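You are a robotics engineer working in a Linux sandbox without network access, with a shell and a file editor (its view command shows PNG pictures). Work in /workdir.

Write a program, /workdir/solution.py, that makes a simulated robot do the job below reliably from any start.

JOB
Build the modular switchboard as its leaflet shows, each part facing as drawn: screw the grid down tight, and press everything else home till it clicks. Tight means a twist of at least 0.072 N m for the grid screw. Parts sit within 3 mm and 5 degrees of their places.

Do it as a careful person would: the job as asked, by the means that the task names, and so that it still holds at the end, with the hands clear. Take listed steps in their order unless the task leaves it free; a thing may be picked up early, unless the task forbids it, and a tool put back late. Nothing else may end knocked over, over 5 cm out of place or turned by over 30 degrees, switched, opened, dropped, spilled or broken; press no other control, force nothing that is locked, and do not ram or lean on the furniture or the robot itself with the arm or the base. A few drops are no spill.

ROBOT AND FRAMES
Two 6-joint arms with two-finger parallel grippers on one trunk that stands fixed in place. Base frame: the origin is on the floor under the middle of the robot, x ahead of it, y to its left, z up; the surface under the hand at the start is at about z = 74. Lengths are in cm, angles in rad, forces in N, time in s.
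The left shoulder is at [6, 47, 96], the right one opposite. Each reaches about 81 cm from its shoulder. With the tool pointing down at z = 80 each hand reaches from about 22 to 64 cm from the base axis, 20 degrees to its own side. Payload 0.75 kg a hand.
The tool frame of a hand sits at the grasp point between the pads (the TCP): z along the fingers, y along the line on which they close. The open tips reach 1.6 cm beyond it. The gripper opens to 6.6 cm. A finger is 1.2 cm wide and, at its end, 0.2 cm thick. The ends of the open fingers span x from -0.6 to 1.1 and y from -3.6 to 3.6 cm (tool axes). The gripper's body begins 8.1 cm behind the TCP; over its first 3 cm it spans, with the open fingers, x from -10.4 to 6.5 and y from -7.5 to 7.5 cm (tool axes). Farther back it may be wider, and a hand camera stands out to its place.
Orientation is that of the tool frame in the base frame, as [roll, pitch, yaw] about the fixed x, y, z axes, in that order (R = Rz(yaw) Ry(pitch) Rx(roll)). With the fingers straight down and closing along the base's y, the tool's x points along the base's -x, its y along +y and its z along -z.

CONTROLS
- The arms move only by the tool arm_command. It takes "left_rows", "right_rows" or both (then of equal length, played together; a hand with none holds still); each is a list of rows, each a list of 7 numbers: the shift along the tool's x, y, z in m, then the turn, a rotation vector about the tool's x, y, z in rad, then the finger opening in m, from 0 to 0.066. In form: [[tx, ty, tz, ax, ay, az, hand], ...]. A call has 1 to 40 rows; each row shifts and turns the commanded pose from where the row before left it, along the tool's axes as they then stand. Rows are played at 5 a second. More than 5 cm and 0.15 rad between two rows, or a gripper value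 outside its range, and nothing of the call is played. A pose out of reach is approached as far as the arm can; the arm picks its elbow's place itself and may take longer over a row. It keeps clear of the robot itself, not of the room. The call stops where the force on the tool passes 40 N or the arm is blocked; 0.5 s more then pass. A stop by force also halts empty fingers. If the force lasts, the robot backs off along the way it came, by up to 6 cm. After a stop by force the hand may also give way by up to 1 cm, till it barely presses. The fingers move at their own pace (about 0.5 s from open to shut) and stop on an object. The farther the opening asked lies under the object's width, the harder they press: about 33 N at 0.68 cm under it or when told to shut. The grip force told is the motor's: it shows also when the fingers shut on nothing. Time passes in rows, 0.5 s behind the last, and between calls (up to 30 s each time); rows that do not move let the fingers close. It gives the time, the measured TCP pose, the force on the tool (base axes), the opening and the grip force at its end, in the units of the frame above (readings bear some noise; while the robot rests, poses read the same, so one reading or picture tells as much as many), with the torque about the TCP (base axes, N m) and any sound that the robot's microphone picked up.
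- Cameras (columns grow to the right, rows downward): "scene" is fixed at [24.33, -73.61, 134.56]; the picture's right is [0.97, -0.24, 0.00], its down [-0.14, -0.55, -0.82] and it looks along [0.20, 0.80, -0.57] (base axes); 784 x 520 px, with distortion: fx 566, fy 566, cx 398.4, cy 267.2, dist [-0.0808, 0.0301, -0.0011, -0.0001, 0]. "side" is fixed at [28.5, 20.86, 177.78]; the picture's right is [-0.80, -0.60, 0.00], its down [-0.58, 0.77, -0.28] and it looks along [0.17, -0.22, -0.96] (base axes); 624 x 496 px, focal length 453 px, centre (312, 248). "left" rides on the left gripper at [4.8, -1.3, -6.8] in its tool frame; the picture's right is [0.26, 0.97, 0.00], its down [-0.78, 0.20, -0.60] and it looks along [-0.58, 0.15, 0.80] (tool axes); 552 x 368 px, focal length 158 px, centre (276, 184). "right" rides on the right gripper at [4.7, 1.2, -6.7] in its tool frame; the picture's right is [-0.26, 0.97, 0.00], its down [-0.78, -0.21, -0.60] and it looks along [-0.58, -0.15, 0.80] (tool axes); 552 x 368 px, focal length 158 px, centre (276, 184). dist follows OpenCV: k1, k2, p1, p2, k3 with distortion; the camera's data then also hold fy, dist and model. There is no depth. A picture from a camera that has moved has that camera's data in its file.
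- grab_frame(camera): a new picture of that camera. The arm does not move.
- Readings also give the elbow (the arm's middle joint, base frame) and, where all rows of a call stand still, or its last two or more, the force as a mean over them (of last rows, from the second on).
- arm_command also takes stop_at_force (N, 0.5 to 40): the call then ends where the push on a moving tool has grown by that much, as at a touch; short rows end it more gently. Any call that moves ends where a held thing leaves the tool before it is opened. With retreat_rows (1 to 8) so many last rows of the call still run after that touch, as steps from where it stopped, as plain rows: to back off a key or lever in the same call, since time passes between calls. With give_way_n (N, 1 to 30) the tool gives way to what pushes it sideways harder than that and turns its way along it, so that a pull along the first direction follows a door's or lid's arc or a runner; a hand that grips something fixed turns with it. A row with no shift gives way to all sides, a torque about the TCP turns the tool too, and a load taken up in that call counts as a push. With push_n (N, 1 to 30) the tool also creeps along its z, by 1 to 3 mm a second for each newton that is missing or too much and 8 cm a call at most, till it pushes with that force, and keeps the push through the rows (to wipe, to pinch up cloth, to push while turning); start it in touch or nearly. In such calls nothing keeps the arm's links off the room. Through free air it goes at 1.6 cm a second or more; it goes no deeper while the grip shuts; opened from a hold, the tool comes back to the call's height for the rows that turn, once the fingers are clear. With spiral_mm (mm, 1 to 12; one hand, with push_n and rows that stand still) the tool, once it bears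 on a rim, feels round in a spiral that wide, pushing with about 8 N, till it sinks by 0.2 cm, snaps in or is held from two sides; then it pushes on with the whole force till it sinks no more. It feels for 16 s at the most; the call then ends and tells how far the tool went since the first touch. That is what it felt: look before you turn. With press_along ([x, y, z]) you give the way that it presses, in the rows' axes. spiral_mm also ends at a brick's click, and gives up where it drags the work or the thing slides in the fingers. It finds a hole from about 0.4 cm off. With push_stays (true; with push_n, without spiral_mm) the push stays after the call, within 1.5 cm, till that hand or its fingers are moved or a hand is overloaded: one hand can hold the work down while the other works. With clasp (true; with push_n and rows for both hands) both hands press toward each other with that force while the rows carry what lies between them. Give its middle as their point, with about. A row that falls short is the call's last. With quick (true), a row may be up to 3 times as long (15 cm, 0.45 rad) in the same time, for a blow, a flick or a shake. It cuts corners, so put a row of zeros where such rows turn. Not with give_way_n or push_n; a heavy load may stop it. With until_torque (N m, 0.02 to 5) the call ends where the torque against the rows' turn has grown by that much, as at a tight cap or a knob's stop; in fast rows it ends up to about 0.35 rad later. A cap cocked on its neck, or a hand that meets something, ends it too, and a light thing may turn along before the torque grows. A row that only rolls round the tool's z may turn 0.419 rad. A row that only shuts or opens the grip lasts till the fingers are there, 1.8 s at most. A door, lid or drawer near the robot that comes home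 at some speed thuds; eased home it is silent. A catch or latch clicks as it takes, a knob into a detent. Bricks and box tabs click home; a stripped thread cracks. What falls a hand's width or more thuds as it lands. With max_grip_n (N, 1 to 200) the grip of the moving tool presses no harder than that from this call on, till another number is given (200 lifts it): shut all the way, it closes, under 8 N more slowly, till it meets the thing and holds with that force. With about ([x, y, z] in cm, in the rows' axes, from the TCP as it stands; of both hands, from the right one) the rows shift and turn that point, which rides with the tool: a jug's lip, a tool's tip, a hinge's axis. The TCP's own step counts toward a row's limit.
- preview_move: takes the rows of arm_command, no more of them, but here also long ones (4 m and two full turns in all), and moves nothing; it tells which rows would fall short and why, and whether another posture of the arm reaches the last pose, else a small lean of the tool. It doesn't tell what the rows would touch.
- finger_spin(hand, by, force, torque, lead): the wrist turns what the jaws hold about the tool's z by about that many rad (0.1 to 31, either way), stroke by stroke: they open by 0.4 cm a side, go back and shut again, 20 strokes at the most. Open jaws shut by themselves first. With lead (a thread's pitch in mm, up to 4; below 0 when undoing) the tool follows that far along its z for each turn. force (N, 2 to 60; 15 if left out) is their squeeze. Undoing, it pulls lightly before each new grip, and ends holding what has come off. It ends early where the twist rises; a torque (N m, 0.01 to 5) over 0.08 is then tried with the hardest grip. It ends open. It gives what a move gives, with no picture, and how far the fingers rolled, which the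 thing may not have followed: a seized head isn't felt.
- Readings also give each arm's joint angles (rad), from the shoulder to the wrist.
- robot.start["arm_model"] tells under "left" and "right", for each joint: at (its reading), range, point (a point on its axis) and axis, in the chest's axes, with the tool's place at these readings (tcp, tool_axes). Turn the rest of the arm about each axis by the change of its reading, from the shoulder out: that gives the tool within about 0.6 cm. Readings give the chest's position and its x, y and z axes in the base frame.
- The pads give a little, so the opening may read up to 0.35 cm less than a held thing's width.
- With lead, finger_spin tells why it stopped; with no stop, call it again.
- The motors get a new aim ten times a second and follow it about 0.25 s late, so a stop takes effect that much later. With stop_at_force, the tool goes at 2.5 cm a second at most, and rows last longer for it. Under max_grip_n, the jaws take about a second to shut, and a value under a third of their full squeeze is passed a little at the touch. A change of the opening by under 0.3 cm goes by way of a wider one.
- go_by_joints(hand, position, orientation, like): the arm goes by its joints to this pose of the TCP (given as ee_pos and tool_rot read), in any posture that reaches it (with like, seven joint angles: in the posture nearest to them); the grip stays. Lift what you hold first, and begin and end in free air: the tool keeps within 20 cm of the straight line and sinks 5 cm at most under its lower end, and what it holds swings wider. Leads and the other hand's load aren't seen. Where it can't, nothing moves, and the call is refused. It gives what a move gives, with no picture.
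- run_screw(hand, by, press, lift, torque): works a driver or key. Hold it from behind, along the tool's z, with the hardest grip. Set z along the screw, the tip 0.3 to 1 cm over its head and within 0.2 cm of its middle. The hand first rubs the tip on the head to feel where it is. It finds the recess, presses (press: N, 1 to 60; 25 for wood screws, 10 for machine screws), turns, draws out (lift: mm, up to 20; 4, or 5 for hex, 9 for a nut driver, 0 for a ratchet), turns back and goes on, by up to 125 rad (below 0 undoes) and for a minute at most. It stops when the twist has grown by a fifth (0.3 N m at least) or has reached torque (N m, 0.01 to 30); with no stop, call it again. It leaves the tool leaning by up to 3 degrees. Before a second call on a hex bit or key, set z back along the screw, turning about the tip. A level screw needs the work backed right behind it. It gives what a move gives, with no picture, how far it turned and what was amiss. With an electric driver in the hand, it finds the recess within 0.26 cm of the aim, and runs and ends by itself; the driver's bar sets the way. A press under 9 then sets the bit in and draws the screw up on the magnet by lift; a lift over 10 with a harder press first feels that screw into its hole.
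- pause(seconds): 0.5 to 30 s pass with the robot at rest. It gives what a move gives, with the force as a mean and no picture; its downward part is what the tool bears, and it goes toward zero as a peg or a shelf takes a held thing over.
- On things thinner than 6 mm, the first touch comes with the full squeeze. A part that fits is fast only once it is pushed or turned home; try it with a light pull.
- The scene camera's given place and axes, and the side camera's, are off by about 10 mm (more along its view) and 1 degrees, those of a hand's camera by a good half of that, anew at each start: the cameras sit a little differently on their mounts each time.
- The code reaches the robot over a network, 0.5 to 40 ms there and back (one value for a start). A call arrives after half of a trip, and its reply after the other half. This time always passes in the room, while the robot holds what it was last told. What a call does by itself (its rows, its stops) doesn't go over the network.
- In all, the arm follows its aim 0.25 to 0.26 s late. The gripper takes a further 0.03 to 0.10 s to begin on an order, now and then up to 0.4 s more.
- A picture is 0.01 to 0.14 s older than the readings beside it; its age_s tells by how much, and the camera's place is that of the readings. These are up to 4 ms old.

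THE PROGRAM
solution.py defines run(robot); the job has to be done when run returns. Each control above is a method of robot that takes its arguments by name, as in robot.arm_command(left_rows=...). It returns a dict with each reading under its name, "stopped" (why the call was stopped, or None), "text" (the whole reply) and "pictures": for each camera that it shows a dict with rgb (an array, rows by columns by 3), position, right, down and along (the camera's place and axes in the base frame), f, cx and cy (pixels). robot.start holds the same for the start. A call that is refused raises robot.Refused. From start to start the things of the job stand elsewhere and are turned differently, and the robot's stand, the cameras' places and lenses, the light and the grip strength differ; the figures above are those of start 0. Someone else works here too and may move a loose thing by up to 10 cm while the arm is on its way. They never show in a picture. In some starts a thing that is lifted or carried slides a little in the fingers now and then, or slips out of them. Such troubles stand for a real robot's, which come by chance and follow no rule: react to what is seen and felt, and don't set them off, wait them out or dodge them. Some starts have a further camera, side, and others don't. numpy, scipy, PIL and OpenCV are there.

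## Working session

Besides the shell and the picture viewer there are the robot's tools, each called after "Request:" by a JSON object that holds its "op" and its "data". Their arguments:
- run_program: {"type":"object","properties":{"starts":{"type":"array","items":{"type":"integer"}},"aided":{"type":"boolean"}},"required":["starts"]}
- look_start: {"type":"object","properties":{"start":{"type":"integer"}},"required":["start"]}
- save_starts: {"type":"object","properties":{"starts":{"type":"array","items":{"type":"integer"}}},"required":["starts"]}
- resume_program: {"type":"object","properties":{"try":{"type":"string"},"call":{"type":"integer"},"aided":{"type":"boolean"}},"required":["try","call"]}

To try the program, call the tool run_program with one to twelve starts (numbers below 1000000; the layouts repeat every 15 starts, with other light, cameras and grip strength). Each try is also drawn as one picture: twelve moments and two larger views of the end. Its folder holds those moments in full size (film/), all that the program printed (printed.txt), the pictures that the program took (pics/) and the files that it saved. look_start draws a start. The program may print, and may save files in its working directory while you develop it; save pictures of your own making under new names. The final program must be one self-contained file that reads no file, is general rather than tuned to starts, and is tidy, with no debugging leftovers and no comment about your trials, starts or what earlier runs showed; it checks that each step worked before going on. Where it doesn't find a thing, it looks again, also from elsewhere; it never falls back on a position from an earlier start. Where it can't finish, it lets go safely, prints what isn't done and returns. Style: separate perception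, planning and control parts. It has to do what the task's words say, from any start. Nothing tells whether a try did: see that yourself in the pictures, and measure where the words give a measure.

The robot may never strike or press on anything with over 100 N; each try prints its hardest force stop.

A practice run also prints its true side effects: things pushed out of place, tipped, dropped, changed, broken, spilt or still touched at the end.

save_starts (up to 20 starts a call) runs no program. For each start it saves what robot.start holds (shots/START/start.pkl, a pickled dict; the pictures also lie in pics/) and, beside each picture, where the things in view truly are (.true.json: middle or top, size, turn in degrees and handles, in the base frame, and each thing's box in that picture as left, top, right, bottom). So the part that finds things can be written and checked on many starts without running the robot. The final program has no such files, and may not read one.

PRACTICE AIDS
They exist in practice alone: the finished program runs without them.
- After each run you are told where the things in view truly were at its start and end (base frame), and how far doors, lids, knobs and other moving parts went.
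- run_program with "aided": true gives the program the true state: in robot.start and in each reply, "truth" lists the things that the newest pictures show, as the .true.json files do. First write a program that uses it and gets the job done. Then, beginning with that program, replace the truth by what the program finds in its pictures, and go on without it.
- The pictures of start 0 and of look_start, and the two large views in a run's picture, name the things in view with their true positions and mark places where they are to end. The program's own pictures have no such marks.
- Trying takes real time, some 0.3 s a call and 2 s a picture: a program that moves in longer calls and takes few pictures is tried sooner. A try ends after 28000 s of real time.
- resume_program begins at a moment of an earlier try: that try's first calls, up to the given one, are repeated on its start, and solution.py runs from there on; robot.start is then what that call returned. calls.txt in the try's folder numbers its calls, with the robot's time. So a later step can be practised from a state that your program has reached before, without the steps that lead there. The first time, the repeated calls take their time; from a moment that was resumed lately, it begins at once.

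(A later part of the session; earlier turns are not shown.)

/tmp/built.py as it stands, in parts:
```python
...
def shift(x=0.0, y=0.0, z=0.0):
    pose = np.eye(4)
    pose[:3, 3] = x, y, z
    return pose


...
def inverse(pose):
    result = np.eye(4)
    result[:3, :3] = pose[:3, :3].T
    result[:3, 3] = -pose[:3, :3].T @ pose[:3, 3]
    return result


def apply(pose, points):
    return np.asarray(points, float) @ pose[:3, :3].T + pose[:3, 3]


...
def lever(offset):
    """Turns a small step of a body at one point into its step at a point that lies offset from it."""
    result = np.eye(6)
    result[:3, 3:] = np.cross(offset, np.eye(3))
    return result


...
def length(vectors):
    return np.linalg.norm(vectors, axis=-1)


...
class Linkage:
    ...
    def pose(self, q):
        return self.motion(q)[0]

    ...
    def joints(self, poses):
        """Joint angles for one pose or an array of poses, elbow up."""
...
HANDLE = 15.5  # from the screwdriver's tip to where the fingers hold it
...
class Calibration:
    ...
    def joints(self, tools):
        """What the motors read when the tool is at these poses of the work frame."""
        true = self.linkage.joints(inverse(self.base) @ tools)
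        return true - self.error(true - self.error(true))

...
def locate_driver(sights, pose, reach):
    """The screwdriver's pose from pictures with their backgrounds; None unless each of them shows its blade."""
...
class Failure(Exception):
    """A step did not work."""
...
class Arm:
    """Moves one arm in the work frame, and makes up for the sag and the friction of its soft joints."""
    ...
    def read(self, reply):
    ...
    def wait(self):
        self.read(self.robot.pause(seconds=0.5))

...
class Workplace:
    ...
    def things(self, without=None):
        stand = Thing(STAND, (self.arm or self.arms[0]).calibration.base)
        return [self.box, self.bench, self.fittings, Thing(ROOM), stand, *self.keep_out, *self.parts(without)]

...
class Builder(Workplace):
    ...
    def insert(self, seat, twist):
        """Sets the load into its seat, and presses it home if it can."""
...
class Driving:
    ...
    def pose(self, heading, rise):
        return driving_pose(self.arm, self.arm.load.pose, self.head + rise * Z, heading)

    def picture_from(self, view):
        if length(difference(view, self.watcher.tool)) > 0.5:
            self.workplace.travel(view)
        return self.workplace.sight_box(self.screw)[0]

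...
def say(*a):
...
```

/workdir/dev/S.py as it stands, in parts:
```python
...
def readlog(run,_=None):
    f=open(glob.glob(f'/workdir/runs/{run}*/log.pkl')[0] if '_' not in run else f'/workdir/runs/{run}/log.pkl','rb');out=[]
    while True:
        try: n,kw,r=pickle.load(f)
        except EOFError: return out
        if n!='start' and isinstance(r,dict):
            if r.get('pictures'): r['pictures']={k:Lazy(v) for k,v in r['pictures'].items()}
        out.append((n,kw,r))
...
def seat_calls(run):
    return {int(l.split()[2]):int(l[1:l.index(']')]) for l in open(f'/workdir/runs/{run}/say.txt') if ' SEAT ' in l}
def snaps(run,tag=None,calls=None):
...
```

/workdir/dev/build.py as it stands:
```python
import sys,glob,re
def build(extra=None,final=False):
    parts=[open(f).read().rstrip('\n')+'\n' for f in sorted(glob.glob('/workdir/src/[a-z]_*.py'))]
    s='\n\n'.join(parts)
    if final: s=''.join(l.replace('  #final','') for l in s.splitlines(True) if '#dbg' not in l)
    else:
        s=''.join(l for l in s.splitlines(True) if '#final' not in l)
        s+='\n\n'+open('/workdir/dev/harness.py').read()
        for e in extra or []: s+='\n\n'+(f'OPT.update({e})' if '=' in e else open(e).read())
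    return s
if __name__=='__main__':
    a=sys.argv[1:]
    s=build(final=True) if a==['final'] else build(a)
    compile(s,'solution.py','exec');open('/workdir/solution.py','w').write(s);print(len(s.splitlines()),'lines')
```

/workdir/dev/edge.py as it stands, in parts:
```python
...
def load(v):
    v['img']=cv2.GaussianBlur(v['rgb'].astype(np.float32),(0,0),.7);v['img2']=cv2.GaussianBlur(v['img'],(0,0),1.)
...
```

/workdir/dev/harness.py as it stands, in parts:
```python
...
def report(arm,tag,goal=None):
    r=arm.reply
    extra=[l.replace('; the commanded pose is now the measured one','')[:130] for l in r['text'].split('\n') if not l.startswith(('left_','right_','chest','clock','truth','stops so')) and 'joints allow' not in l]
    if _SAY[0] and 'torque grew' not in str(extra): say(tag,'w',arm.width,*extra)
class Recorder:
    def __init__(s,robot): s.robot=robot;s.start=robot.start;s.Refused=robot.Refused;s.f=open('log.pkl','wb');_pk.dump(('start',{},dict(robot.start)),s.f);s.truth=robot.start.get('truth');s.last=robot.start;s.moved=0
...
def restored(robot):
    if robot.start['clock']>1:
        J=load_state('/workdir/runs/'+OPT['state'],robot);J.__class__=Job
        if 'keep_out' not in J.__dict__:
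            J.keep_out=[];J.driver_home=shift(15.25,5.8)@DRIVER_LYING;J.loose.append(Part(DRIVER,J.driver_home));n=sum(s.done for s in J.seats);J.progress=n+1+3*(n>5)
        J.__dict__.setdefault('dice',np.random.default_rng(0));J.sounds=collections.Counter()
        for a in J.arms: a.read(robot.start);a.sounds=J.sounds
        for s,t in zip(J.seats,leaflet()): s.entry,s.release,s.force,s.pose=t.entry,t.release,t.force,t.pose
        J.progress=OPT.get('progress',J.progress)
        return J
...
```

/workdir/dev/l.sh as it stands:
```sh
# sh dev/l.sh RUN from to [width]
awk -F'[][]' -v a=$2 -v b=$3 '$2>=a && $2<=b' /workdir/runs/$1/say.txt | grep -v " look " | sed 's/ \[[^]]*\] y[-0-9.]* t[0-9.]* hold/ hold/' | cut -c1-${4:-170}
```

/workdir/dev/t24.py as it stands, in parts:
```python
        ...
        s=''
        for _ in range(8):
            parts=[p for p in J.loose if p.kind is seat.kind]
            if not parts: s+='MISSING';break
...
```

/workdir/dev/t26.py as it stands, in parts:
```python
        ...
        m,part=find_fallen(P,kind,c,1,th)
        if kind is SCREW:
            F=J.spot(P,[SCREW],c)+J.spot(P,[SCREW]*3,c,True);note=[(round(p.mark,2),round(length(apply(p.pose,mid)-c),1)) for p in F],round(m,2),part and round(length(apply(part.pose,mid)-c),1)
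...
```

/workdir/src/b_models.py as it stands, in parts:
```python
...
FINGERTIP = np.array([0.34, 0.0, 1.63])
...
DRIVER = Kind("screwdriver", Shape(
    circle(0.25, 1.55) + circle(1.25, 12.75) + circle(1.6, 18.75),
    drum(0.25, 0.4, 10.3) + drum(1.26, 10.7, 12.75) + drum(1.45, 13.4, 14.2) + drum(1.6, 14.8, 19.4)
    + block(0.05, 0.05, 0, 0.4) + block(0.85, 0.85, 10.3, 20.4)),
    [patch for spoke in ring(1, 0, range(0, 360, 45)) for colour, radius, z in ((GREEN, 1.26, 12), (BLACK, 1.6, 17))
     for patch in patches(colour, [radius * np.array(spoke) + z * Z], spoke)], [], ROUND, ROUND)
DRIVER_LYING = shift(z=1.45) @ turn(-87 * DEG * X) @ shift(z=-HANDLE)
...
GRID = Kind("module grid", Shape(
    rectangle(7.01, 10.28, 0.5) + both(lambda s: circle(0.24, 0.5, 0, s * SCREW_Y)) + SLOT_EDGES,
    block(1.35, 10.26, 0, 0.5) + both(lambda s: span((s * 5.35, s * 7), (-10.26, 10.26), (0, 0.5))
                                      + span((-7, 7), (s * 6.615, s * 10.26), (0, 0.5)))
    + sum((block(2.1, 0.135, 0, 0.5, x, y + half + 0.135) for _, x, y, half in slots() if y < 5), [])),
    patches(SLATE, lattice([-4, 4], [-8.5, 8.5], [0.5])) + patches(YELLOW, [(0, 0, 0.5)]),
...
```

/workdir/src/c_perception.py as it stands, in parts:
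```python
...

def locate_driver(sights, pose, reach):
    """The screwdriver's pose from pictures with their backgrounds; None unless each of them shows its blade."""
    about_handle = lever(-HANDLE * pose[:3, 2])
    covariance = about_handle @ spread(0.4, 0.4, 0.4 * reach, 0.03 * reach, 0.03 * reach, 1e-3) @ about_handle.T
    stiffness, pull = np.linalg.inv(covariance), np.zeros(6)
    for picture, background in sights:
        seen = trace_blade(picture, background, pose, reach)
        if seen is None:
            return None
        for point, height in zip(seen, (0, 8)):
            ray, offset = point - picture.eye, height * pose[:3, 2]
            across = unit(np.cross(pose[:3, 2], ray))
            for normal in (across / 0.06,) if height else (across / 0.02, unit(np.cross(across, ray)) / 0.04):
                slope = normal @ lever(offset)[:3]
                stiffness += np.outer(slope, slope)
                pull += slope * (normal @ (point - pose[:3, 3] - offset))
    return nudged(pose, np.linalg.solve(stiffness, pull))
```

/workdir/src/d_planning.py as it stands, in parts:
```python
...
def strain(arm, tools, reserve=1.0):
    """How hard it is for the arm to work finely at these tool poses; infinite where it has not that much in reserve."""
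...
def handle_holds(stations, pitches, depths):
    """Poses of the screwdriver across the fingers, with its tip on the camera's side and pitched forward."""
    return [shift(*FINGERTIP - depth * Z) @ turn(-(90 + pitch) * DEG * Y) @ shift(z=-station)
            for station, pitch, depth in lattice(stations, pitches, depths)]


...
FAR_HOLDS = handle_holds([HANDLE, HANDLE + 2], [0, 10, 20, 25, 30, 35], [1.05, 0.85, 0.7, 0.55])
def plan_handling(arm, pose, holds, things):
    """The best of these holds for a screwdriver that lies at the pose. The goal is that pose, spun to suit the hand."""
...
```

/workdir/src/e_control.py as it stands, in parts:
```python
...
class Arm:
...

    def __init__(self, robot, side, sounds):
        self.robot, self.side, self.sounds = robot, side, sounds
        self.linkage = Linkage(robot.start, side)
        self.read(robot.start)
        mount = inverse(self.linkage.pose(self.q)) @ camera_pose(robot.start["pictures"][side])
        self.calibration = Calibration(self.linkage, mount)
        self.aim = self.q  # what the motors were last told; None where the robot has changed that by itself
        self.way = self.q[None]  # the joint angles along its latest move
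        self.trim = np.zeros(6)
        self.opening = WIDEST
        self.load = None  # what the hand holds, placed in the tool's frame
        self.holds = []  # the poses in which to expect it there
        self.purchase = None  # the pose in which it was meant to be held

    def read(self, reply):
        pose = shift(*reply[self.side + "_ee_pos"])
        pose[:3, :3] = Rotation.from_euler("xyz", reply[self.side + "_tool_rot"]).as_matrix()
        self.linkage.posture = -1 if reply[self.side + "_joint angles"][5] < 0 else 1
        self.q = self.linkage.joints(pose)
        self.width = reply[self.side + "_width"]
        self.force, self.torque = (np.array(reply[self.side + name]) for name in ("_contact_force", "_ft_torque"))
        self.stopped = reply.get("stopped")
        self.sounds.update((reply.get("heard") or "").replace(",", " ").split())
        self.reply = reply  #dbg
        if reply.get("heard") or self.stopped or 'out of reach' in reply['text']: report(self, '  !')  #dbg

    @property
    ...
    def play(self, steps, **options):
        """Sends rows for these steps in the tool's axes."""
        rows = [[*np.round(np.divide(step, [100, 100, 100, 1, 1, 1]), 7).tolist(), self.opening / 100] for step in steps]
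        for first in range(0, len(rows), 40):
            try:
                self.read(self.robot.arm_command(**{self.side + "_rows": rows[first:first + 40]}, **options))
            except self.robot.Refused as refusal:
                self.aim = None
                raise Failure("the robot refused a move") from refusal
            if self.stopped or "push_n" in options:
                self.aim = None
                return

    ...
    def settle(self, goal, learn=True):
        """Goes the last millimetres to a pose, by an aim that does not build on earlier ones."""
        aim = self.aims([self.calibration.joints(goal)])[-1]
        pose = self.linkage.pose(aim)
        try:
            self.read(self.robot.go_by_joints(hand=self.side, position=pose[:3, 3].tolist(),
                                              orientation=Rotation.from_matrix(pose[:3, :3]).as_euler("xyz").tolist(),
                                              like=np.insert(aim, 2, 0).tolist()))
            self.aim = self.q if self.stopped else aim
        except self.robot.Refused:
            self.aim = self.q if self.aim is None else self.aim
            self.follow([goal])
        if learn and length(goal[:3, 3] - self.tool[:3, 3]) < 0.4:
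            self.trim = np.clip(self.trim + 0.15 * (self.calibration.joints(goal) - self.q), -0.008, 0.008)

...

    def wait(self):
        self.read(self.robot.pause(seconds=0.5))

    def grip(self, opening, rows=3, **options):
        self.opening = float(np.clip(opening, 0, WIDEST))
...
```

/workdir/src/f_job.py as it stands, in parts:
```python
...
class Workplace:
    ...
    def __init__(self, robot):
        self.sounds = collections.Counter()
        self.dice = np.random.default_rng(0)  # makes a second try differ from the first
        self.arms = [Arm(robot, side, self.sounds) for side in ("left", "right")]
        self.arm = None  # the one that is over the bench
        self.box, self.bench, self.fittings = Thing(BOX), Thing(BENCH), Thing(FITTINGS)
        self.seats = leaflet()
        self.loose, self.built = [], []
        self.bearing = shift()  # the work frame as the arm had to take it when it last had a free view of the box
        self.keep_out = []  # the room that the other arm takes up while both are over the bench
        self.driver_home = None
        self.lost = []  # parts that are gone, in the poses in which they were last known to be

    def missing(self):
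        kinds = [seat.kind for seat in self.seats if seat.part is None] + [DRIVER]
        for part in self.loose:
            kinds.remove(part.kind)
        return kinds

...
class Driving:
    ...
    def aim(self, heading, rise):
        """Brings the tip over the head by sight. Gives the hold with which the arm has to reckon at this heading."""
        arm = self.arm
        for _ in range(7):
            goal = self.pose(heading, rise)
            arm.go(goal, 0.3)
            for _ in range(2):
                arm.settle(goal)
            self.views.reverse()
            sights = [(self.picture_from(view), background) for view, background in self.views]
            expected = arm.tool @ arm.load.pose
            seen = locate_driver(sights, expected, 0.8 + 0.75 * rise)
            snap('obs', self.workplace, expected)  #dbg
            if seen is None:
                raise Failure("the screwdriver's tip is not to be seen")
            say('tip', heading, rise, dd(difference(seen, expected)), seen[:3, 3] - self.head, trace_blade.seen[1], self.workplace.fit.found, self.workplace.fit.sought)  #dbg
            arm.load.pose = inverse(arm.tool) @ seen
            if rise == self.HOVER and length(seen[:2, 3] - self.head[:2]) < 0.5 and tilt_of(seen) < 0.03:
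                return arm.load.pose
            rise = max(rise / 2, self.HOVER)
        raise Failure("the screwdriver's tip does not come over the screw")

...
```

View /workdir/v/a.png

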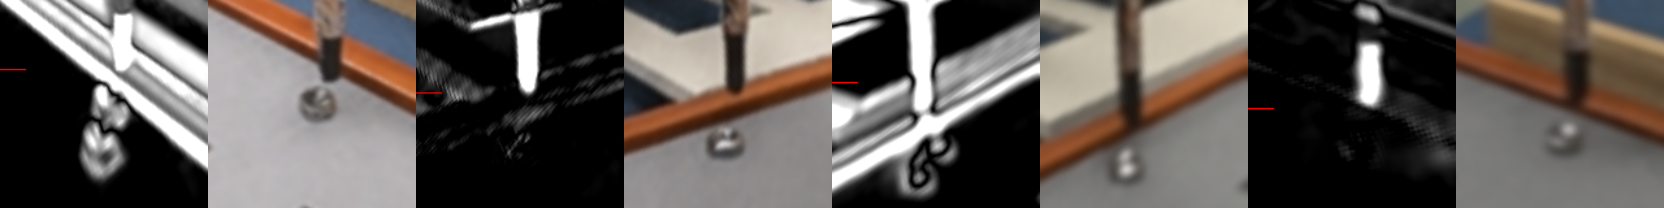

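```bash
cd /workdir && cat > /tmp/a.py <<'EOF'
from dev.S import *
import dev.S as S;S._SAY[0]=''
for run,a,b in (('057_start48',977,1002),('057_start57',822,847)):
    LG=readlog(run)
    for i in range(a-1,b,2):
        r=LG[i][2]
        if 'right_ee_pos' in r: print(i,r['right_ee_pos'],r['right_contact_force'],r['left_contact_force'],r['right_elbow'],r['left_elbow'],r['left_ee_pos'])
EOF
python3 - < /tmp/a.py
```

```text
976 [48.57, 3.85, 83.41] [0.7, 0.9, 1.8] [1.4, -4.0, -4.3] [27.31, -27.91, 107.01] [15.9, 28.6, 118.29] [45.77, 13.02, 96.11]
978 [48.56, 3.84, 83.36] [0.3, 1.6, 1.5] [2.9, -5.7, -5.5] [27.29, -27.9, 106.9] [15.8, 29.3, 119.01] [45.59, 13.02, 96.05]
980 [48.57, 3.85, 83.34] [-0.8, 0.1, 2.0] [2.4, -4.7, -5.2] [27.29, -27.9, 106.9] [15.8, 30.91, 120.1] [45.81, 13.14, 96.17]
982 [48.58, 3.83, 83.25] [0.1, 0.3, 2.0] [3.3, -4.3, -3.8] [27.29, -27.9, 106.9] [16.1, 32.69, 121.1] [45.87, 13.32, 96.28]
984 [48.57, 3.81, 83.19] [-0.5, -1.5, 1.8] [3.6, -4.4, -5.6] [27.29, -27.9, 106.9] [16.6, 34.2, 121.61] [46.21, 13.38, 96.5]
986 [48.57, 3.8, 83.14] [-0.6, 0.0, 1.4] [3.5, -4.3, -5.2] [27.29, -27.9, 106.9] [17.42, 35.49, 121.91] [46.4, 13.24, 96.58]
988 [48.57, 3.78, 83.1] [-0.1, -0.8, 0.6] [3.7, -4.0, -5.3] [27.29, -27.9, 106.9] [18.4, 36.69, 122.0] [46.52, 13.19, 96.82]
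990 [48.58, 3.77, 83.07] [0.5, 0.0, 2.1] [-4.1, 2.4, 0.3] [27.29, -27.9, 106.9] [19.59, 37.8, 121.81] [46.58, 13.11, 96.98]
992 [48.55, 3.76, 83.01] [-1.2, -0.3, 2.1] [-4.5, 2.0, 1.9] [27.3, -27.89, 106.81] [20.8, 38.69, 121.41] [46.67, 13.0, 97.29]
994 [48.55, 3.75, 82.97] [-0.6, -0.3, 1.1] [-4.8, 1.7, 1.9] [27.3, -27.89, 106.81] [22.4, 39.2, 120.6] [46.79, 12.8, 97.35]
996 [48.55, 3.75, 82.96] [-0.6, -0.5, 1.2] [-4.9, 2.1, 1.2] [27.3, -27.89, 106.81] [24.01, 39.59, 119.59] [46.81, 12.61, 97.55]
998 [48.55, 3.74, 82.93] [-1.0, -1.2, 0.8] [-4.6, 1.8, 1.1] [27.3, -27.89, 106.81] [25.71, 39.71, 118.3] [46.86, 12.46, 97.76]
1000 [48.55, 3.74, 82.91] [-1.2, -0.9, 0.7] [-2.6, 0.6, 1.1] [27.3, -27.89, 106.81] [25.81, 39.72, 118.18] [46.99, 12.44, 97.67]
821 [31.49, 6.81, 84.43] [1.2, 3.6, -2.8] [-0.3, -1.4, -1.3] [14.8, -24.9, 115.2] [13.21, 32.39, 121.9] [40.38, 20.87, 96.04]
823 [31.49, 6.89, 84.58] [1.9, 4.6, -4.2] [1.4, -3.9, -4.8] [14.8, -24.9, 115.2] [13.1, 32.97, 122.3] [40.24, 20.91, 95.92]
825 [31.52, 6.87, 84.68] [0.9, 4.2, -2.9] [1.8, -4.8, -5.1] [14.81, -24.88, 115.28] [13.01, 34.71, 123.11] [40.23, 21.07, 95.92]
827 [31.49, 6.89, 84.73] [1.0, 2.5, -2.6] [1.7, -3.0, -5.0] [14.81, -24.88, 115.28] [13.0, 36.41, 123.8] [40.08, 21.24, 95.82]
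829 [31.53, 6.89, 84.79] [0.8, 3.2, -2.8] [3.8, -3.5, -5.3] [14.81, -25.0, 115.31] [13.49, 37.89, 124.18] [40.15, 21.41, 95.8]
831 [31.53, 6.91, 84.85] [2.1, 3.7, -2.9] [3.0, -2.9, -6.1] [14.71, -25.01, 115.31] [13.99, 39.51, 124.59] [40.19, 21.67, 95.78]
833 [31.55, 6.93, 84.9] [1.4, 2.9, -2.9] [1.5, -1.0, -3.5] [14.7, -25.01, 115.38] [14.8, 40.9, 124.68] [40.23, 21.77, 95.97]
835 [31.56, 6.94, 84.95] [1.1, 3.4, -1.8] [-3.1, 0.9, 0.8] [14.7, -25.01, 115.38] [15.99, 41.99, 124.49] [40.36, 21.96, 95.89]
837 [31.55, 6.98, 85.02] [1.7, 2.8, -2.3] [-2.8, 0.8, 2.0] [14.7, -25.01, 115.38] [17.23, 42.88, 124.09] [40.57, 22.01, 96.02]
839 [31.56, 6.94, 85.05] [1.8, 2.8, -3.0] [-3.7, 0.0, 1.4] [14.7, -25.01, 115.38] [18.9, 43.59, 123.51] [40.77, 22.03, 96.06]
841 [31.57, 6.95, 85.09] [1.1, 2.5, -1.3] [-3.6, 0.7, 0.6] [14.7, -25.01, 115.38] [20.3, 44.08, 122.91] [40.9, 21.97, 96.13]
843 [31.58, 6.96, 85.13] [1.1, 3.3, -1.5] [-3.3, 0.5, 1.0] [14.69, -25.09, 115.4] [22.1, 44.39, 121.91] [41.01, 21.98, 96.17]
845 [31.59, 6.96, 85.16] [0.9, 2.2, -2.2] [2.2, -2.1, -5.5] [14.69, -25.09, 115.4] [22.1, 44.39, 121.91] [41.04, 21.95, 96.17]
```

```bash
cd /workdir && cat > /tmp/a.py <<'EOF'
from dev.S import *
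import dev.S as S,re;S._SAY[0]=''
for run in ('057_start48','057_start57','057_start59','057_start52'):
    LG=readlog(run);D=[]
    for l in open(f'runs/{run}/say.txt'):
        m=re.match(r'\[(\d+)\] tip',l)
        if m:
            i=int(m[1]);D.append(np.subtract(LG[i-1][2]['left_ee_pos'],LG[i-4][2]['left_ee_pos']))
    D=np.array(D);print(run,len(D),D.mean(0),D.std(0),abs(D).max(0))
EOF
python3 - < /tmp/a.py
```

```text
057_start48 8 [0.   0.   0.23] [0.02 0.06 0.16] [0.04 0.11 0.54]
057_start57 15 [-0.   -0.02  0.07] [0.04 0.06 0.12] [0.08 0.11 0.34]Traceback (most recent call last):
  File "<stdin>", line 8, in <module>
KeyError: 'left_ee_pos'
```

```bash
cd /workdir && cat > /tmp/a.py <<'EOF'
from dev.ed import sub
sub('e','''    def __init__(self, robot, side, sounds):
        self.robot, self.side, self.sounds = robot, side, sounds
''','''    def __init__(self, robot, side, on_reply):
        self.robot, self.side, self.on_reply = robot, side, on_reply
''')
sub('e','''        self.sounds.update((reply.get("heard") or "").replace(",", " ").split())
        self.reply = reply  #dbg
        if reply.get("heard") or self.stopped or 'out of reach' in reply['text']: report(self, '  !')  #dbg
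''','''        self.reply = reply  #dbg
''')
sub('e','''self.read(self.robot.arm_command(''','''self.on_reply(self.robot.arm_command(''')
sub('e','''            self.read(self.robot.go_by_joints(hand=self.side, position=pose[:3, 3].tolist(),
                                              orientation=Rotation.from_matrix(pose[:3, :3]).as_euler("xyz").tolist(),
                                              like=np.insert(aim, 2, 0).tolist()))''','''            self.on_reply(self.robot.go_by_joints(hand=self.side, position=pose[:3, 3].tolist(),
                                                  orientation=Rotation.from_matrix(pose[:3, :3]).as_euler("xyz").tolist(),
                                                  like=np.insert(aim, 2, 0).tolist()))''')
sub('e','''    def wait(self):
        self.read(self.robot.pause(seconds=0.5))

''','')
sub('f','''Arm(robot, side, self.sounds)''','''Arm(robot, side, self.heed)''')
sub('f','''    def missing(self):''','''    def heed(self, reply):
        """Takes in the sounds, and the readings of both arms, as the idle one creeps."""
        self.sounds.update((reply.get("heard") or "").replace(",", " ").split())
        for arm in self.arms:
            arm.read(reply)
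        if reply.get("heard") or reply.get("stopped") or 'out of reach' in reply['text']: report(self.arm or arm, '  !')  #dbg

    def missing(self):''')
sub('f','''            sights = [(self.picture_from(view), background) for view, background in self.views]
            expected = arm.tool @ arm.load.pose
            seen = locate_driver(sights, expected, 0.8 + 0.75 * rise)
''','''            sights = [(self.picture_from(view), background, arm.tool @ arm.load.pose) for view, background in self.views]
            expected = arm.tool @ arm.load.pose  #dbg
            seen = locate_driver(sights, 0.8 + 0.75 * rise)
''')
sub('f','''                raise Failure("the screwdriver's tip is not to be seen")
''','''                say('no tip')  #dbg
                rise = 2 * self.HOVER
                continue
''')
sub('f','''        for _ in range(7):
            goal = self.pose(heading, rise)''','''        for _ in range(8):
            goal = self.pose(heading, rise)''')
sub('c','''def locate_driver(sights, pose, reach):
    """The screwdriver's pose from pictures with their backgrounds; None unless each of them shows its blade."""
    about_handle = lever(-HANDLE * pose[:3, 2])''','''def locate_driver(sights, reach):
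    """The screwdriver's latest pose from pictures, each with its background and the pose expected in it.

    None unless each of them shows the blade.
    """
    about_handle = lever(-HANDLE * Z)''')
sub('c','''    for picture, background in sights:
        seen = trace_blade''','''    for picture, background, pose in sights:
        seen = trace_blade''')
s=open('dev/harness.py').read()
s=s.replace("a.read(robot.start);a.sounds=J.sounds","a.read(robot.start);a.on_reply=J.heed;a.way=a.q[None]").replace("        J.progress=OPT.get","        J.lost=[];J.progress=OPT.get")
open('dev/harness.py','w').write(s)
EOF
python3 - < /tmp/a.py; grep -n "wait()" src/*.py dev/*.py | head; grep -n "Arm(" dev/*.py | head; python3 dev/build.py; rm -f /tmp/poses.pkl; (timeout 570 python3 -m dev.t26 > /tmp/t26.txt 2>&1 &) ; timeout 300 python3 -m dev.t23 057_start49:2; cat dev/t24.py; cat dev/t20.py
```

```text
dev/S.py:33:    st=LG[0][2] if n is None else pickle.load(open(f'/workdir/shots/{n}/start.pkl','rb'));A={s:Arm(Stub(st),s,[]) for s in('left','right')};out=[]
dev/S.py:180:    a=Arm(Stub(LG[0][2]),side,set());L=[];last=None
dev/exp_servo.py:2:    R=Arm(robot,'right');A=R
dev/t15.py:3:    LG=readlog(run);A={s:Arm(Stub(LG[0][2] if 'arm_model' in LG[0][2] and LG[0][2].get('pictures') and 'left' in LG[0][2]['pictures'] else readlog('025_start21')[0][2]),s,[]) for s in('left','right')};D={s:[] for s in A};g=0
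dev/t6.py:3:LG=readlog(sys.argv[1]);A={s:Arm(Stub(LG[0][2]),s,[]) for s in('left','right')}
3063 lines
057_start49:2 green earth bar [ 18.53 -30.3 ] right 17.5 [ -1.6 -38. ] tilt 10 11s
# plans the whole job offline from the state after the survey
from dev.t23 import *
for r in sys.argv[1:]:
    J=st(r if '_' in r else '051_start'+r,1);out=[];t=time.time()
    for seat in J.seats:
        s=''
        for _ in range(8):
            parts=[p for p in J.loose if p.kind is seat.kind]
            if not parts: s+='MISSING';break
            try: part,c=plan_carry(J.arms,parts,shift(z=seat.release)@J.place_of(seat),J.things(),J.loose)
            except Failure: s+='FAIL';J.loose.remove(parts[0]);break
            sh=apply(inverse(c.held),PAD)[2]>3.2
            s+=f"{'' if part.kind is seat.kind else '*'}{c.arm.side[0]}{c.cost:.0f}{'^' if sh else ''},";part.pose=c.goal
            if c.final: J.loose.remove(part);break
        seat.part=Part(seat.kind,seat.pose);J.built.append(seat.part);out.append(seat.kind.name.split()[0][:4]+':'+s)
    print(r,*out,f'{time.time()-t:.0f}s',flush=True)
from dev.S import *
import dev.S as S
S._SAY[0]=''
for b in sorted(set(BOXES.values())):
    J=builder(22);arm,eye=J.arms
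    for a in J.arms: a.calibration.values[12:14]+=np.array(b)-BOXES[7]
    J.loose=[p for p in J.loose if p.kind is not GRID];J.built=[Part(GRID,J.seats[2].pose)]
    home=shift(15.25,5.8)@DRIVER_LYING;print(b,end=' ')
    def show(c): 
        if np.isinf(c.cost): return 'none'
        T=c.goal@c.take;return f'c{c.cost:.0f} s{strain(arm,T):.1f} d{1.63-apply(c.held,HANDLE*Z)[2]:.2f} p{np.degrees(-np.arcsin(c.held[2,2])):.0f} r{np.degrees(np.arcsin(T[2,1])):.0f}'
    c=plan_handling(arm,home,WORKING_HOLDS,J.things());print(show(c),'|',show(plan_handling(arm,home,FAR_HOLDS,J.things())),'|',show(plan_handling(arm,DRIVER_RELAY,WORKING_HOLDS,J.things())))
    arm.load=Part(DRIVER,handle_holds([HANDLE],[8],[1.1])[0]);arm.linkage.posture=-1
    for y in (-9,9):
        head=np.array([0,y,5.]);q=arm.calibration.joints(np.array([driving_pose(arm,arm.load.pose,head+r*Z,h) for h,r in ((.84,0),(0,0),(0,11))]));J.arm=eye;eye.opening=eye.width=.5
        try: V=plan_watching(eye,Picture(dict(rgb=np.zeros((368,552,3)),f=158,cx=276,cy=184),None,.5,eye.calibration.mount,shift()),head,J.things()+driving_room(arm,head)+[Thing(CLUTTER)])
        except Failure: V=[]
        R=[(v@eye.calibration.mount)[:3,3]-head for v in V]
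        print('   ',y,'q2',q[:,2],'q4',q[:,4],[(int(length(r)),int(np.degrees(np.arctan2(r[1],r[0]))),int(np.degrees(np.arcsin(unit(r)[2])))) for r in R],[eye.calibration.joints(v)[3:].round(1).tolist() for v in V],end='')
        th=J.things()+driving_room(arm,head)+[Thing(CLUTTER)]
        for a,b in ((eye.rest,V[0]),(V[0],V[1]),(V[1],V[0]),(V[1],eye.rest),(V[0],eye.rest)) if V else ():
            eye.q=eye.calibration.joints(a)
            try: r=route(eye,b,th);print('',len(r),round(clearance(eye.body(),np.array(r),th).min(),1),end='')
            except Failure: print(' NOWAY',end='')
        print()
```

```bash
cd /workdir && timeout 400 python3 -m dev.t20 | cut -c1-200; cat /tmp/t26.txt; sh dev/l.sh 057_start45 1570 1730 160
```

```text
(40.2, -3) none | c-7 s1.1 d0.85 p25 r-12 | c-20 s0.0 d1.25 p-0 r-0
    -9 q2 [0.94 1.53 1.43] q4 [-1.08 -0.46 -0.19] [(13, -110, 46), (13, -16, 41)] [[0.7, 0.7, -0.1], [0.4, 1.6, 2.5]] 13 2.0 32 2.0 32 2.0 31 2.2 13 2.0
    9 q2 [1.79 2.19 2.08] q4 [-1.2  -0.78 -0.41] [(15, -36, 40), (20, -132, 29)] [[0.7, 1.3, 2.6], [-0.7, 0.6, 1.5]] 35 2.4 22 2.4 22 2.4 25 2.7 35 2.4
(40.2, 2) c-10 s1.2 d0.95 p5 r-15 | c-11 s2.1 d1.05 p10 r-9 | c-20 s0.0 d1.25 p-0 r-0
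    -9 q2 [1.25 1.74 1.64] q4 [-1.11 -0.57 -0.27] [(13, -110, 46), (13, -16, 41)] [[0.7, 0.7, 0.0], [0.4, 1.6, 2.6]] 14 2.0 31 2.0 31 2.0 33 2.2 14 2.0
    9 q2 [1.94 2.33 2.22] q4 [-1.23 -0.84 -0.43] [(15, -42, 46), (20, -132, 29)] [[0.7, 1.0, 2.1], [-0.6, 0.7, 1.5]] 33 2.5 19 2.1 19 2.1 26 2.1 33 2.5
(40.2, 7) c-15 s0.8 d1.25 p5 r-6 | c-14 s0.3 d1.05 p10 r-6 | c-20 s0.0 d1.25 p-0 r-0
    -9 q2 [1.49 1.93 1.83] q4 [-1.14 -0.66 -0.34] [(13, -18, 49), (15, -116, 41)] [[0.5, 1.4, 2.2], [1.1, 0.6, 0.1]] 30 2.1 28 2.1 28 2.1 15 2.1 30 2.1
    9 q2 [2.07 2.46 2.34] q4 [-1.26 -0.89 -0.44] [(17, -46, 45), (22, -138, 26)] [[0.5, 0.7, 2.3], [-0.3, 0.5, 1.7]] 35 2.8 16 2.6 16 2.6 28 2.7 35 2.8
(40.2, 12) c-16 s0.1 d1.25 p5 r-6 | c-15 s0.2 d1.05 p-0 r-6 | c-20 s0.0 d1.25 p-0 r-0
    -9 q2 [1.69 2.1  2.  ] q4 [-1.18 -0.73 -0.39] [(15, -40, 31), (20, -132, 29)] [[0.7, 1.4, 2.8], [-0.7, 0.5, 1.6]] 37 2.4 25 2.4 25 2.4 25 2.9 37 2.4
    9 q2 [2.19 2.57 2.44] q4 [-1.3  -0.94 -0.44] [(20, -124, 27), (20, -56, 34)] [[-0.2, 0.7, 1.2], [0.5, 0.7, 2.6]] 24 2.7 18 2.1 18 2.1 38 2.1 24 2.7
(40.2, 17) c-16 s0.0 d1.25 p-0 r-6 | c-15 s0.0 d1.05 p-0 r-6 | c-20 s0.0 d1.25 p-0 r-0
    -9 q2 [1.85 2.25 2.14] q4 [-1.21 -0.8  -0.42] [(13, -34, 52), (20, -132, 29)] [[0.5, 1.1, 2.3], [-0.7, 0.6, 1.5]] 32 2.0 18 2.0 18 2.0 25 2.5 32 2.0
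    9 q2 [2.28 2.67 2.52] q4 [-1.32 -0.97 -0.43] [(23, -133, 30), (26, -66, 24)] [[0.6, 0.5, 1.4], [0.6, 0.6, 2.9]] 28 2.3 18 2.3 18 2.3 39 2.4 28 2.3
(45.2, 2) none | c-5 s1.7 d0.85 p25 r-15 | c-20 s0.0 d1.25 p-0 r-0
    -9 q2 [1.06 1.61 1.5 ] q4 [-1.09 -0.5  -0.22] [(13, -18, 49), (17, -118, 33)] [[0.5, 1.5, 2.1], [0.4, 0.6, 0.2]] 29 2.1 28 2.0 28 2.0 13 2.0 29 2.1
    9 q2 [1.79 2.19 2.09] q4 [-1.2  -0.78 -0.41] [(17, -46, 45), (20, -124, 27)] [[0.6, 0.8, 2.1], [-0.1, 0.5, 1.0]] 33 2.8 16 2.0 16 2.0 21 2.7 33 2.8
(45.2, 17) c-15 s0.6 d1.25 p5 r-6 | c-14 s1.0 d1.05 p-0 r-6 | c-20 s0.0 d1.25 p-0 r-0
    -9 q2 [1.7  2.11 2.01] q4 [-1.18 -0.74 -0.39] [(14, -37, 57), (17, -118, 33)] [[0.6, 0.7, 1.8], [0.2, 0.7, 0.7]] 30 2.0 20 2.0 20 2.0 18 2.0 30 2.0
    9 q2 [2.13 2.52 2.39] q4 [-1.28 -0.91 -0.44] [(27, -133, 29), (27, -78, 27)] [[0.6, 0.6, 1.3], [0.3, 0.8, -2.8]] 27 2.2 38 2.2 38 2.2 36 3.7 27 2.2
(50.2, 2) none | none | c-20 s0.0 d1.25 p-0 r-0
    -9 q2 [0.78 1.44 1.33] q4 [-1.08 -0.42 -0.15] [(14, -57, 26), (17, -132, 40)] [[0.7, 1.1, -1.3], [1.1, 0.6, 0.2]] 24 2.3 22 2.3 22 2.3 15 2.3 24 2.3
    9 q2 [1.62 2.04 1.94] q4 [-1.16 -0.71 -0.37] [(17, -65, 39), (22, -138, 26)] [[0.7, 1.0, 2.8], [-0.1, 0.5, 1.3]] 38 3.0 19 1.9 19 1.9 24 2.3 38 3.0
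1.0 bar [ 17.3 -20.4   0.7] t0 14>t0 2>t0 10s 
Traceback (most recent call last):
  File "/workdir/dev/t26.py", line 10, in <module>
    F=J.spot(P,[SCREW],c)+J.spot(P,[SCREW]*3,c,True);note=[(round(p.mark,2),round(length(apply(p.pose,mid)-c),1)) for p in F],round(m,2),part and round(length(apply(part.pose,mid)-c),1)
                          ~~~~~~^^^^^^^^^^^^^^^^^^^^
TypeError: Workplace.spot() takes 4 positional arguments but 5 were given
[1570] align 2.62 0.03 <-3 -2 -7|-0.0 0.1 0.0> box 399 443 hold 64 67 <0 -0 -0|0.0 -0.1 0.0> 0.02
[1571] lower 1.5 <-5 1 154|0.1 0.1 0.0> [1.3 2. 1.9]
[1572] lower 0.1 <-5 7 21|0.1 -0.0 0.1> [2.2 2.1 1.9]
[1573] ! w 4.4 heard: snap
[1573] push <1 11 -10|0.4 -0.2 0.0> [1.3 0.9 12.1]
[1577] offset [(48, 48), (30, 48), (26, 51), (24, 52), (15, 56), (17, 66)] <-1 -2 7|0.5 0.0 0.0>
[1577] SEAT 19 fit the cover plate call 1576 t 2355.7
[1577] PLAN cover plate [11.57 27.05 2.16] y0.2 t0.1 left 10.5 True tool [11.57 27.44 4.07] y-89.7 t36.0 [0.04 0.46 7.53] y-90.2 t36.0
[1582] bearing 226 247 [0.22 0.03 5.13] y-0.2 t0.4
[1585] confirm cover plate 1.15 <7 1 1|-0.1 -0.1 -0.3> 0.0
[1588] confirm cover plate 1.1 <-3 -1 3|-0.0 -0.0 0.2> 0.0
[1590] at <-8 -1 -3|-0.2 0.2 -0.1> [1.2 -0.3 -2.1]
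[1593] held 83 94 <0 -2 -1|-0.1 0.0 0.1> w 1.96
[1596] align 1.9 0.15 <-15 13 -8|0.4 -0.2 0.0> box 107 143 hold 86 94 <0 -1 -1|-0.0 -0.0 0.0> -0.05
[1597] align 1.32 0.14 <-7 12 55|0.4 -0.3 -0.0> box 107 142 hold 86 94 <1 0 -0|0.0 0.0 0.0> -0.05
[1602] align 1.32 0.15 <-5 -11 3|-0.1 -0.2 -0.2> box 89 118 hold 89 94 <0 0 -1|-0.0 -0.0 -0.0> -0.05
[1607] align 1.32 0.11 <-4 8 -6|0.0 0.2 0.1> box 84 99 hold 83 94 <0 -0 0|0.0 -0.0 -0.0> -0.05
[1612] lower 0.57 <-9 -8 86|-0.1 0.2 -0.0> [-2.8 3.2 3.5]
[1614] align 1.32 0.14 <-14 -12 20|1.0 -0.1 0.0> box 110 125 hold 85 92 <2 -0 -1|-0.2 1.2 -0.0> -0.05
[1619] align 1.32 0.04 <4 -2 11|-0.1 0.2 -0.0> box 86 103 hold 87 93 <1 0 -0|0.0 0.0 -0.0> -0.04
[1620] lower 0.57 <4 -6 90|-0.3 -0.2 -0.2> [0.8 -0.3 3.4]
[1623] offset [(103, 134), (114, 133), (118, 133)] <-2 -2 71|3.4 -0.3 0.0>
[1630] press 2.5 <2 21 1|-0.2 -0.1 0.2> [1.5 -2. 2.4]
[1633] offset [(93, 122), (105, 123), (115, 123)] <6 -2 63|2.8 0.1 -0.1>
[1640] press 2.5 <-29 12 8|-0.2 0.5 -0.5> [-7.8 5.5 3.1]
[1643] offset [(85, 125), (115, 126), (115, 126)] <-3 -1 64|2.7 -0.0 0.3>
[1650] press 2.5 <2 -7 5|-0.4 0.3 0.8> [-4. 2.9 3.8]
[1653] offset [(86, 130), (117, 129), (110, 128)] <5 1 64|2.9 0.1 0.1>
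[1660] press 2.5 <-6 9 -12|-0.2 0.2 -0.7> [-7.6 5.8 5.1]
[1663] offset [(74, 124), (88, 125), (113, 123)] <6 1 65|3.0 0.1 -0.0>
[1663] FAILURE the cover plate does not sit in its place
[1664] PLAN cover plate [0.1 0.08 5.65] y-0.2 t3.0 left 13.86 True tool [0.1 0.49 7.54] y-90.1 t39.0 [0.04 0.58 7.49] y-90.2 t42.0
[1667] bearing 87 92 [0.31 0.15 5.11] y-0.2 t0.5
[1670] confirm cover plate 1.07 <11 -67 -0|-0.4 -0.4 0.0> 0.0
[1673] confirm cover plate 0.96 <3 -7 -1|0.2 0.4 -0.1> 0.0
[1675] at <20 -6 31|-0.5 -0.2 0.3> [0.2 -0.5 3.9]
[1678] held 91 98 <1 -2 0|-0.1 0.3 -0.0> w 1.96
[1681] align 1.9 0.21 <-19 -4 -10|0.2 -0.4 0.1> box 164 187 hold 87 98 <-0 -1 0|0.0 0.0 0.1> 0.29
[1683] align 1.9 0.08 <-7 -4 1|0.2 -0.1 -0.1> box 162 189 hold 89 98 <-0 -0 0|0.0 0.0 0.0> 0.29
[1684] align 1.32 0.14 <4 2 56|0.2 -0.1 -0.1> box 161 189 hold 92 98 <-0 1 0|0.0 0.0 -0.0> 0.29
[1689] align 1.32 0.27 <4 21 -10|0.2 -0.3 0.4> box 84 89 hold 87 97 <-0 -1 0|-0.1 -0.0 -0.0> 0.29
[1691] align 1.32 0.15 <7 -14 13|-0.0 0.1 -0.0> box 118 136 hold 88 97 <-0 -0 0|0.0 0.0 0.0> 0.29
[1696] lower 0.57 <6 -7 96|-0.2 -0.4 -0.2> [-4.4 3.1 6.4]
[1698] align 1.32 0.41 <-34 2 -8|0.1 -0.3 -0.4> box 93 111 hold 91 97 <0 -0 -0|-0.0 0.2 0.0> 0.29
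[1700] align 1.32 0.29 <29 -15 22|0.2 -0.3 -0.0> box 136 150 hold 90 97 <-0 -0 0|0.0 0.0 0.0> 0.29
[1705] align 1.32 0.25 <-4 24 -20|-0.0 -0.1 -0.0> box 79 90 hold 86 97 <-0 0 0|-0.0 -0.2 -0.0> 0.29
[1710] lower 0.57 <38 -20 92|-0.3 -0.7 0.2> [1.6 -1. 1.8]
[1713] offset [(76, 146), (75, 146), (68, 141)] <-5 2 34|-0.0 1.7 -0.0>
[1714] offset [(72, 147), (76, 148), (62, 142)] <-5 1 29|0.3 1.3 0.2>
[1721] press 10 <17 -24 73|-0.9 -0.6 0.3> [-7.2 7.3 11.9]
[1724] offset [(70, 138), (55, 137), (81, 133)] <-3 -1 82|-0.0 -3.0 0.0>
[1724] LAST FAILURE the cover plate does not sit in its place
[1724] too many failures
[1724] END clock 2565.8 real 2616.13 cpu 410.51 MB 287
```

```bash
cd /workdir && sed -i 's/^        if kind is SCREW:/        if kind is SCREW: m,part=match_screw(P,c,th)/; /F=J.spot/d; /part=next((p for p in F/d' dev/t26.py && (timeout 900 python3 -m dev.t26 > /tmp/t26.txt 2>&1 &) ; cat dev/t23.py; ls -d runs/*_start{0,8,15,45,53}/state1.pkl; sh dev/l.sh 057_start45 560 1010 170 | grep -A5 "PLAN driver" | grep -v confirm | head -40
```

```text
from dev.S import *
import collections
def st(run,k):
    LG=readlog(run);J=load_state(f'/workdir/runs/{run}/state{k}.pkl',Replayer(LG,0));return J
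def seat_of(J,k): return J.seats[k-1 if k<6 else k-4]
def plan(J,k):
    seat=seat_of(J,k);parts=[p for p in J.loose if p.kind is seat.kind];t=time.time()
    try:
        part,c=plan_carry(J.arms,parts,shift(z=seat.release)@J.place_of(seat),J.things(),J.loose)
        return f'{part.kind.name} {part.pose[:2,3]} {c.arm.side} {c.cost:.1f} {c.final or c.goal[:2,3]} tilt {np.degrees(tilt_of(part.pose@c.take@FINGERS_DOWN)):.0f} {time.time()-t:.0f}s'
    except Failure as f: return f'{f} {time.time()-t:.0f}s'
if __name__=='__main__':
    for a in sys.argv[1:]:
        r,k=a.split(':');print(a,plan(st(r if '_' in r else '051_start'+r,int(k)),int(k)),flush=True)
runs/044_start0/state1.pkl
runs/051_start0/state1.pkl
runs/051_start8/state1.pkl
runs/057_start45/state1.pkl
runs/057_start53/state1.pkl
[663] PLAN driver 0.1 [15.23 -9.64 0.45] [[-0.91 0. -0.42] [17.11 0. 8.75]] [0.49 1.14 0.74 0.22 0.7 1.82]
[671] at <20 -1 29|-0.1 -0.2 0.1> [-9. 4.9 3.3]
[674] held 26 54 <-143 13 301|0.0 -8.9 0.4> w 1.9
[681] set down <-10 7 -20|0.1 0.1 -0.1> [0.2 -0.1 -3. ]
[683] PLAN driver -19.98 [-4. 13.13 2.95] [[-1. 0. 0. ] [15.84 0. 0.38]] [0.34 0.57 1.75 0.11 0.82 1.85]
[691] at <-7 3 -1|-0.0 0.2 0.1> [-4.9 2.7 2. ]
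[694] held 57 82 <-15 14 105|0.6 -4.3 0.4> w 2.72
[706] head [0.01 -8.99 4.96] 61 71 [array([-5., -12., 8.]), array([ 8., -11., 7.])]
--
[886] PLAN driver -15.4 [-3.9 12.88 2.89] [[-1. 0. 0. ] [15.84 0. 0.58]] [0.33 0.58 1.76 0.17 0.79 1.81]
[894] at <-5 -4 -4|-0.0 0.1 -0.1> [0.5 -1. -3.3]
[897] held 61 82 <-16 14 110|0.6 -4.8 0.4> w 2.77
[905] set down <5 8 -9|0.0 -0.3 -0.0> [1. 0.2 1.1]
--
[908] PLAN driver -15.3 [-3.81 12.95 2.9 ] [[-1. 0. 0. ] [15.84 0. 0.58]] [0.32 0.58 1.76 0.17 0.8 1.81]
[916] at <1 -5 -0|0.1 0.0 -0.1> [-0.7 -0.6 0.9]
[919] held 62 82 <-21 22 113|0.6 -4.7 0.7> w 2.77
[927] set down <-14 4 -23|0.1 0.2 -0.0> [-2.3 0.1 0.6]
--
[930] PLAN driver -11.43 [-4.05 12.93 2.94] [[-0.91 0. -0.42] [17.11 0. 8.4 ]] [0.07 0.58 1.87 0.76 0.82 1.1 ]
[938] at <8 6 5|0.3 -0.4 -0.1> [-4.6 2. 3.2]
[939] width 2.66
[941] FAILURE the fingers missed the screwdriver
[942] PLAN driver -7.58 [-4.05 13.12 2.83] [[-0.91 0. -0.42] [17.11 0. 8.4 ]] [0.06 0.59 1.88 0.81 0.81 1.04]
[950] at <2 6 5|0.2 0.0 0.0> [-4.3 0.8 2.4]
[951] width 2.63
[953] FAILURE the fingers missed the screwdriver
[954] PLAN driver -7.61 [-4.31 13.09 2.7 ] [[-0.91 0. -0.42] [17.11 0. 8.4 ]] [0.06 0.6 1.86 0.79 0.82 1.05]
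[962] at <1 3 2|-0.0 -0.0 0.1> [2.1 -0.3 0. ]
[963] width 2.6
[965] FAILURE the fingers missed the screwdriver
[966] PLAN driver -7.92 [-4.31 13.05 2.59] [[-0.91 0. -0.42] [17.11 0. 8.4 ]] [0.07 0.6 1.86 0.78 0.82 1.06]
[974] at <1 5 -2|0.1 -0.3 0.3> [4.8 0.1 -4.2]
[975] width 2.6
[977] FAILURE the fingers missed the screwdriver
[978] PLAN driver -8.24 [-4.33 13.05 2.47] [[-0.91 0. -0.42] [17.11 0. 8.4 ]] [0.07 0.59 1.87 0.78 0.81 1.07]
[986] at <10 -5 6|0.1 -0.1 -0.1> [3.1 -0.4 -1.9]
[989] held 54 77 <-76 -1 35|0.9 -2.5 0.2> w 2.83
[997] set down <-16 4 -33|0.2 0.2 -0.2> [-4. 1.2 2. ]ls: cannot access 'runs/*_start15/state1.pkl': No such file or directory
```

```bash
cd /workdir && cat > /tmp/a.py <<'EOF'
from dev.t23 import *
import dev.S as S;S._SAY[0]=''
for run in ('051_start0','051_start8','057_start45','057_start53'):
    J=st(run,1);arm=J.arms[0];home=shift(15.25,5.8)@DRIVER_LYING
    J.loose=[p for p in J.loose if p.kind not in (GRID,DRIVER)]
    def show(c): 
        if np.isinf(c.cost): return 'none'
        T=c.goal@c.take;f=apply(inverse(c.held),FINGERTIP);return f'c{c.cost:.0f} s{strain(arm,T):.1f} st{f[2]:.1f} d{length(f[:2]):.2f} p{np.degrees(-np.arcsin(c.held[2,2])):.0f} r{np.degrees(np.arcsin(T[2,1])):.0f} q{arm.calibration.joints(T)}'
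    print(run,show(plan_handling(arm,home,FAR_HOLDS,J.things())))
    for p in (20,25,30,35,40,45):
        print('  ',p,[show(plan_handling(arm,home,handle_holds([s],[p],[1.05,.85,.7,.55]),J.things()))[:32] for s in (HANDLE,HANDLE+1,HANDLE+2,HANDLE+3)])
print(HANDLE,DRIVER.shape.solids)
EOF
python3 - < /tmp/a.py; sed -n '/^def strain/,/^def clearance/p' src/d_planning.py | head -50; grep -n -B1 -A6 "^FITTINGS" src/b_models.py
```

```text
051_start0 none
   20 ['none', 'none', 'none', 'none']
   25 ['none', 'none', 'none', 'c2 s1.7 st18.3 d0.50 p25 r-27 q[']
   30 ['none', 'none', 'none', 'c2 s1.2 st18.2 d0.48 p30 r-27 q[']
   35 ['none', 'none', 'none', 'c2 s2.6 st18.1 d0.57 p35 r-24 q[']
   40 ['none', 'none', 'none', 'none']
   45 ['none', 'none', 'none', 'none']
051_start8 none
   20 ['none', 'none', 'none', 'none']
   25 ['none', 'none', 'none', 'c4 s3.7 st18.3 d0.50 p25 r-27 q[']
   30 ['none', 'none', 'none', 'c3 s2.1 st18.2 d0.48 p30 r-27 q[']
   35 ['none', 'none', 'none', 'none']
   40 ['none', 'none', 'none', 'none']
   45 ['none', 'none', 'none', 'none']
057_start45 none
   20 ['none', 'none', 'none', 'none']
   25 ['none', 'none', 'none', 'c2 s1.8 st18.3 d0.50 p25 r-27 q[']
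   30 ['none', 'none', 'none', 'c2 s1.2 st18.2 d0.48 p30 r-27 q[']
   35 ['none', 'none', 'none', 'c3 s2.8 st18.1 d0.57 p35 r-24 q[']
   40 ['none', 'none', 'none', 'none']
   45 ['none', 'none', 'none', 'none']
057_start53 none
   20 ['none', 'none', 'none', 'none']
   25 ['none', 'none', 'none', 'c2 s1.6 st18.3 d0.50 p25 r-27 q[']
   30 ['none', 'none', 'none', 'c2 s1.1 st18.2 d0.48 p30 r-27 q[']
   35 ['none', 'none', 'none', 'c2 s2.6 st18.1 d0.57 p35 r-24 q[']
   40 ['none', 'none', 'none', 'none']
   45 ['none', 'none', 'none', 'none']
15.5 [[ 0.    0.    5.35  0.25  0.25  4.95  1.  ]
 [ 0.    0.   11.72  1.26  1.26  1.03  1.  ]
 [ 0.    0.   13.8   1.45  1.45  0.4   1.  ]
 [ 0.    0.   17.1   1.6   1.6   2.3   1.  ]
 [ 0.    0.    0.2   0.05  0.05  0.2   0.  ]
 [ 0.    0.   15.35  0.85  0.85  5.05  0.  ]]
def strain(arm, tools, reserve=1.0):
    """How hard it is for the arm to work finely at these tool poses; infinite where it has not that much in reserve."""
    linkage, q = arm.linkage, arm.calibration.joints(tools)
    spare = (np.minimum(q - linkage.low, linkage.high - q) / [0.1, 0.04, 0.1, 0.1, 0.06, 0.15]).min(-1)
    bend = np.minimum(q[..., 2], (q + arm.calibration.error(q))[..., 2]) - linkage.crank
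    stretch = 1 / np.sin(np.maximum(bend, 0.1) / 2)
    cost = 0.5 * np.maximum(stretch - 2, 0) ** 2 + np.maximum(2 - spare, 0) ** 2
    spare = np.min([spare, bend / 0.3, linkage.posture * q[..., 4] / 0.3, (2.2 - abs(q[..., 3])) / 0.6], 0)
    return np.where(spare > reserve, cost, np.inf)


def clearance(body, tools, things):
151-HOLDER = block(1.0, 3.0, 0, HOLDER_FLOOR, 15.7, -30.4) + both(lambda s: block(0.3, 3.0, 0, 1.3, 15.7 + 0.7 * s, -30.4))
152:FITTINGS = Shape(solids=CHOCKS + RACKS + DRIVER_REST + HOLDER)
153-
154-ROOM = Shape(solids=span((MAT_X[1], 22), (-90, 43), (0, 2)) + span((21, 28), (-90, 43), (0, 4.5))
155-             + span((27, 35), (-120, 90), (0, 90)) + span((-12, 20), (-62, -42.6), (TABLE_Z, 1.3))
156-             + span((-12, 20), (-100, -62), (0, 8)) + span((20, 28), (-100, -55), (0, 36))
157-             + sum((span((20.9 + 0.6 * step, 28), (-21, 21), (4, 9 + 5 * step)) for step in range(6)), []))
158-CLUTTER = Shape(solids=span((TABLE_FRONT, MAT_X[1]), (-42, 42), (0, 4.5)))  # where any loose part may stand
```

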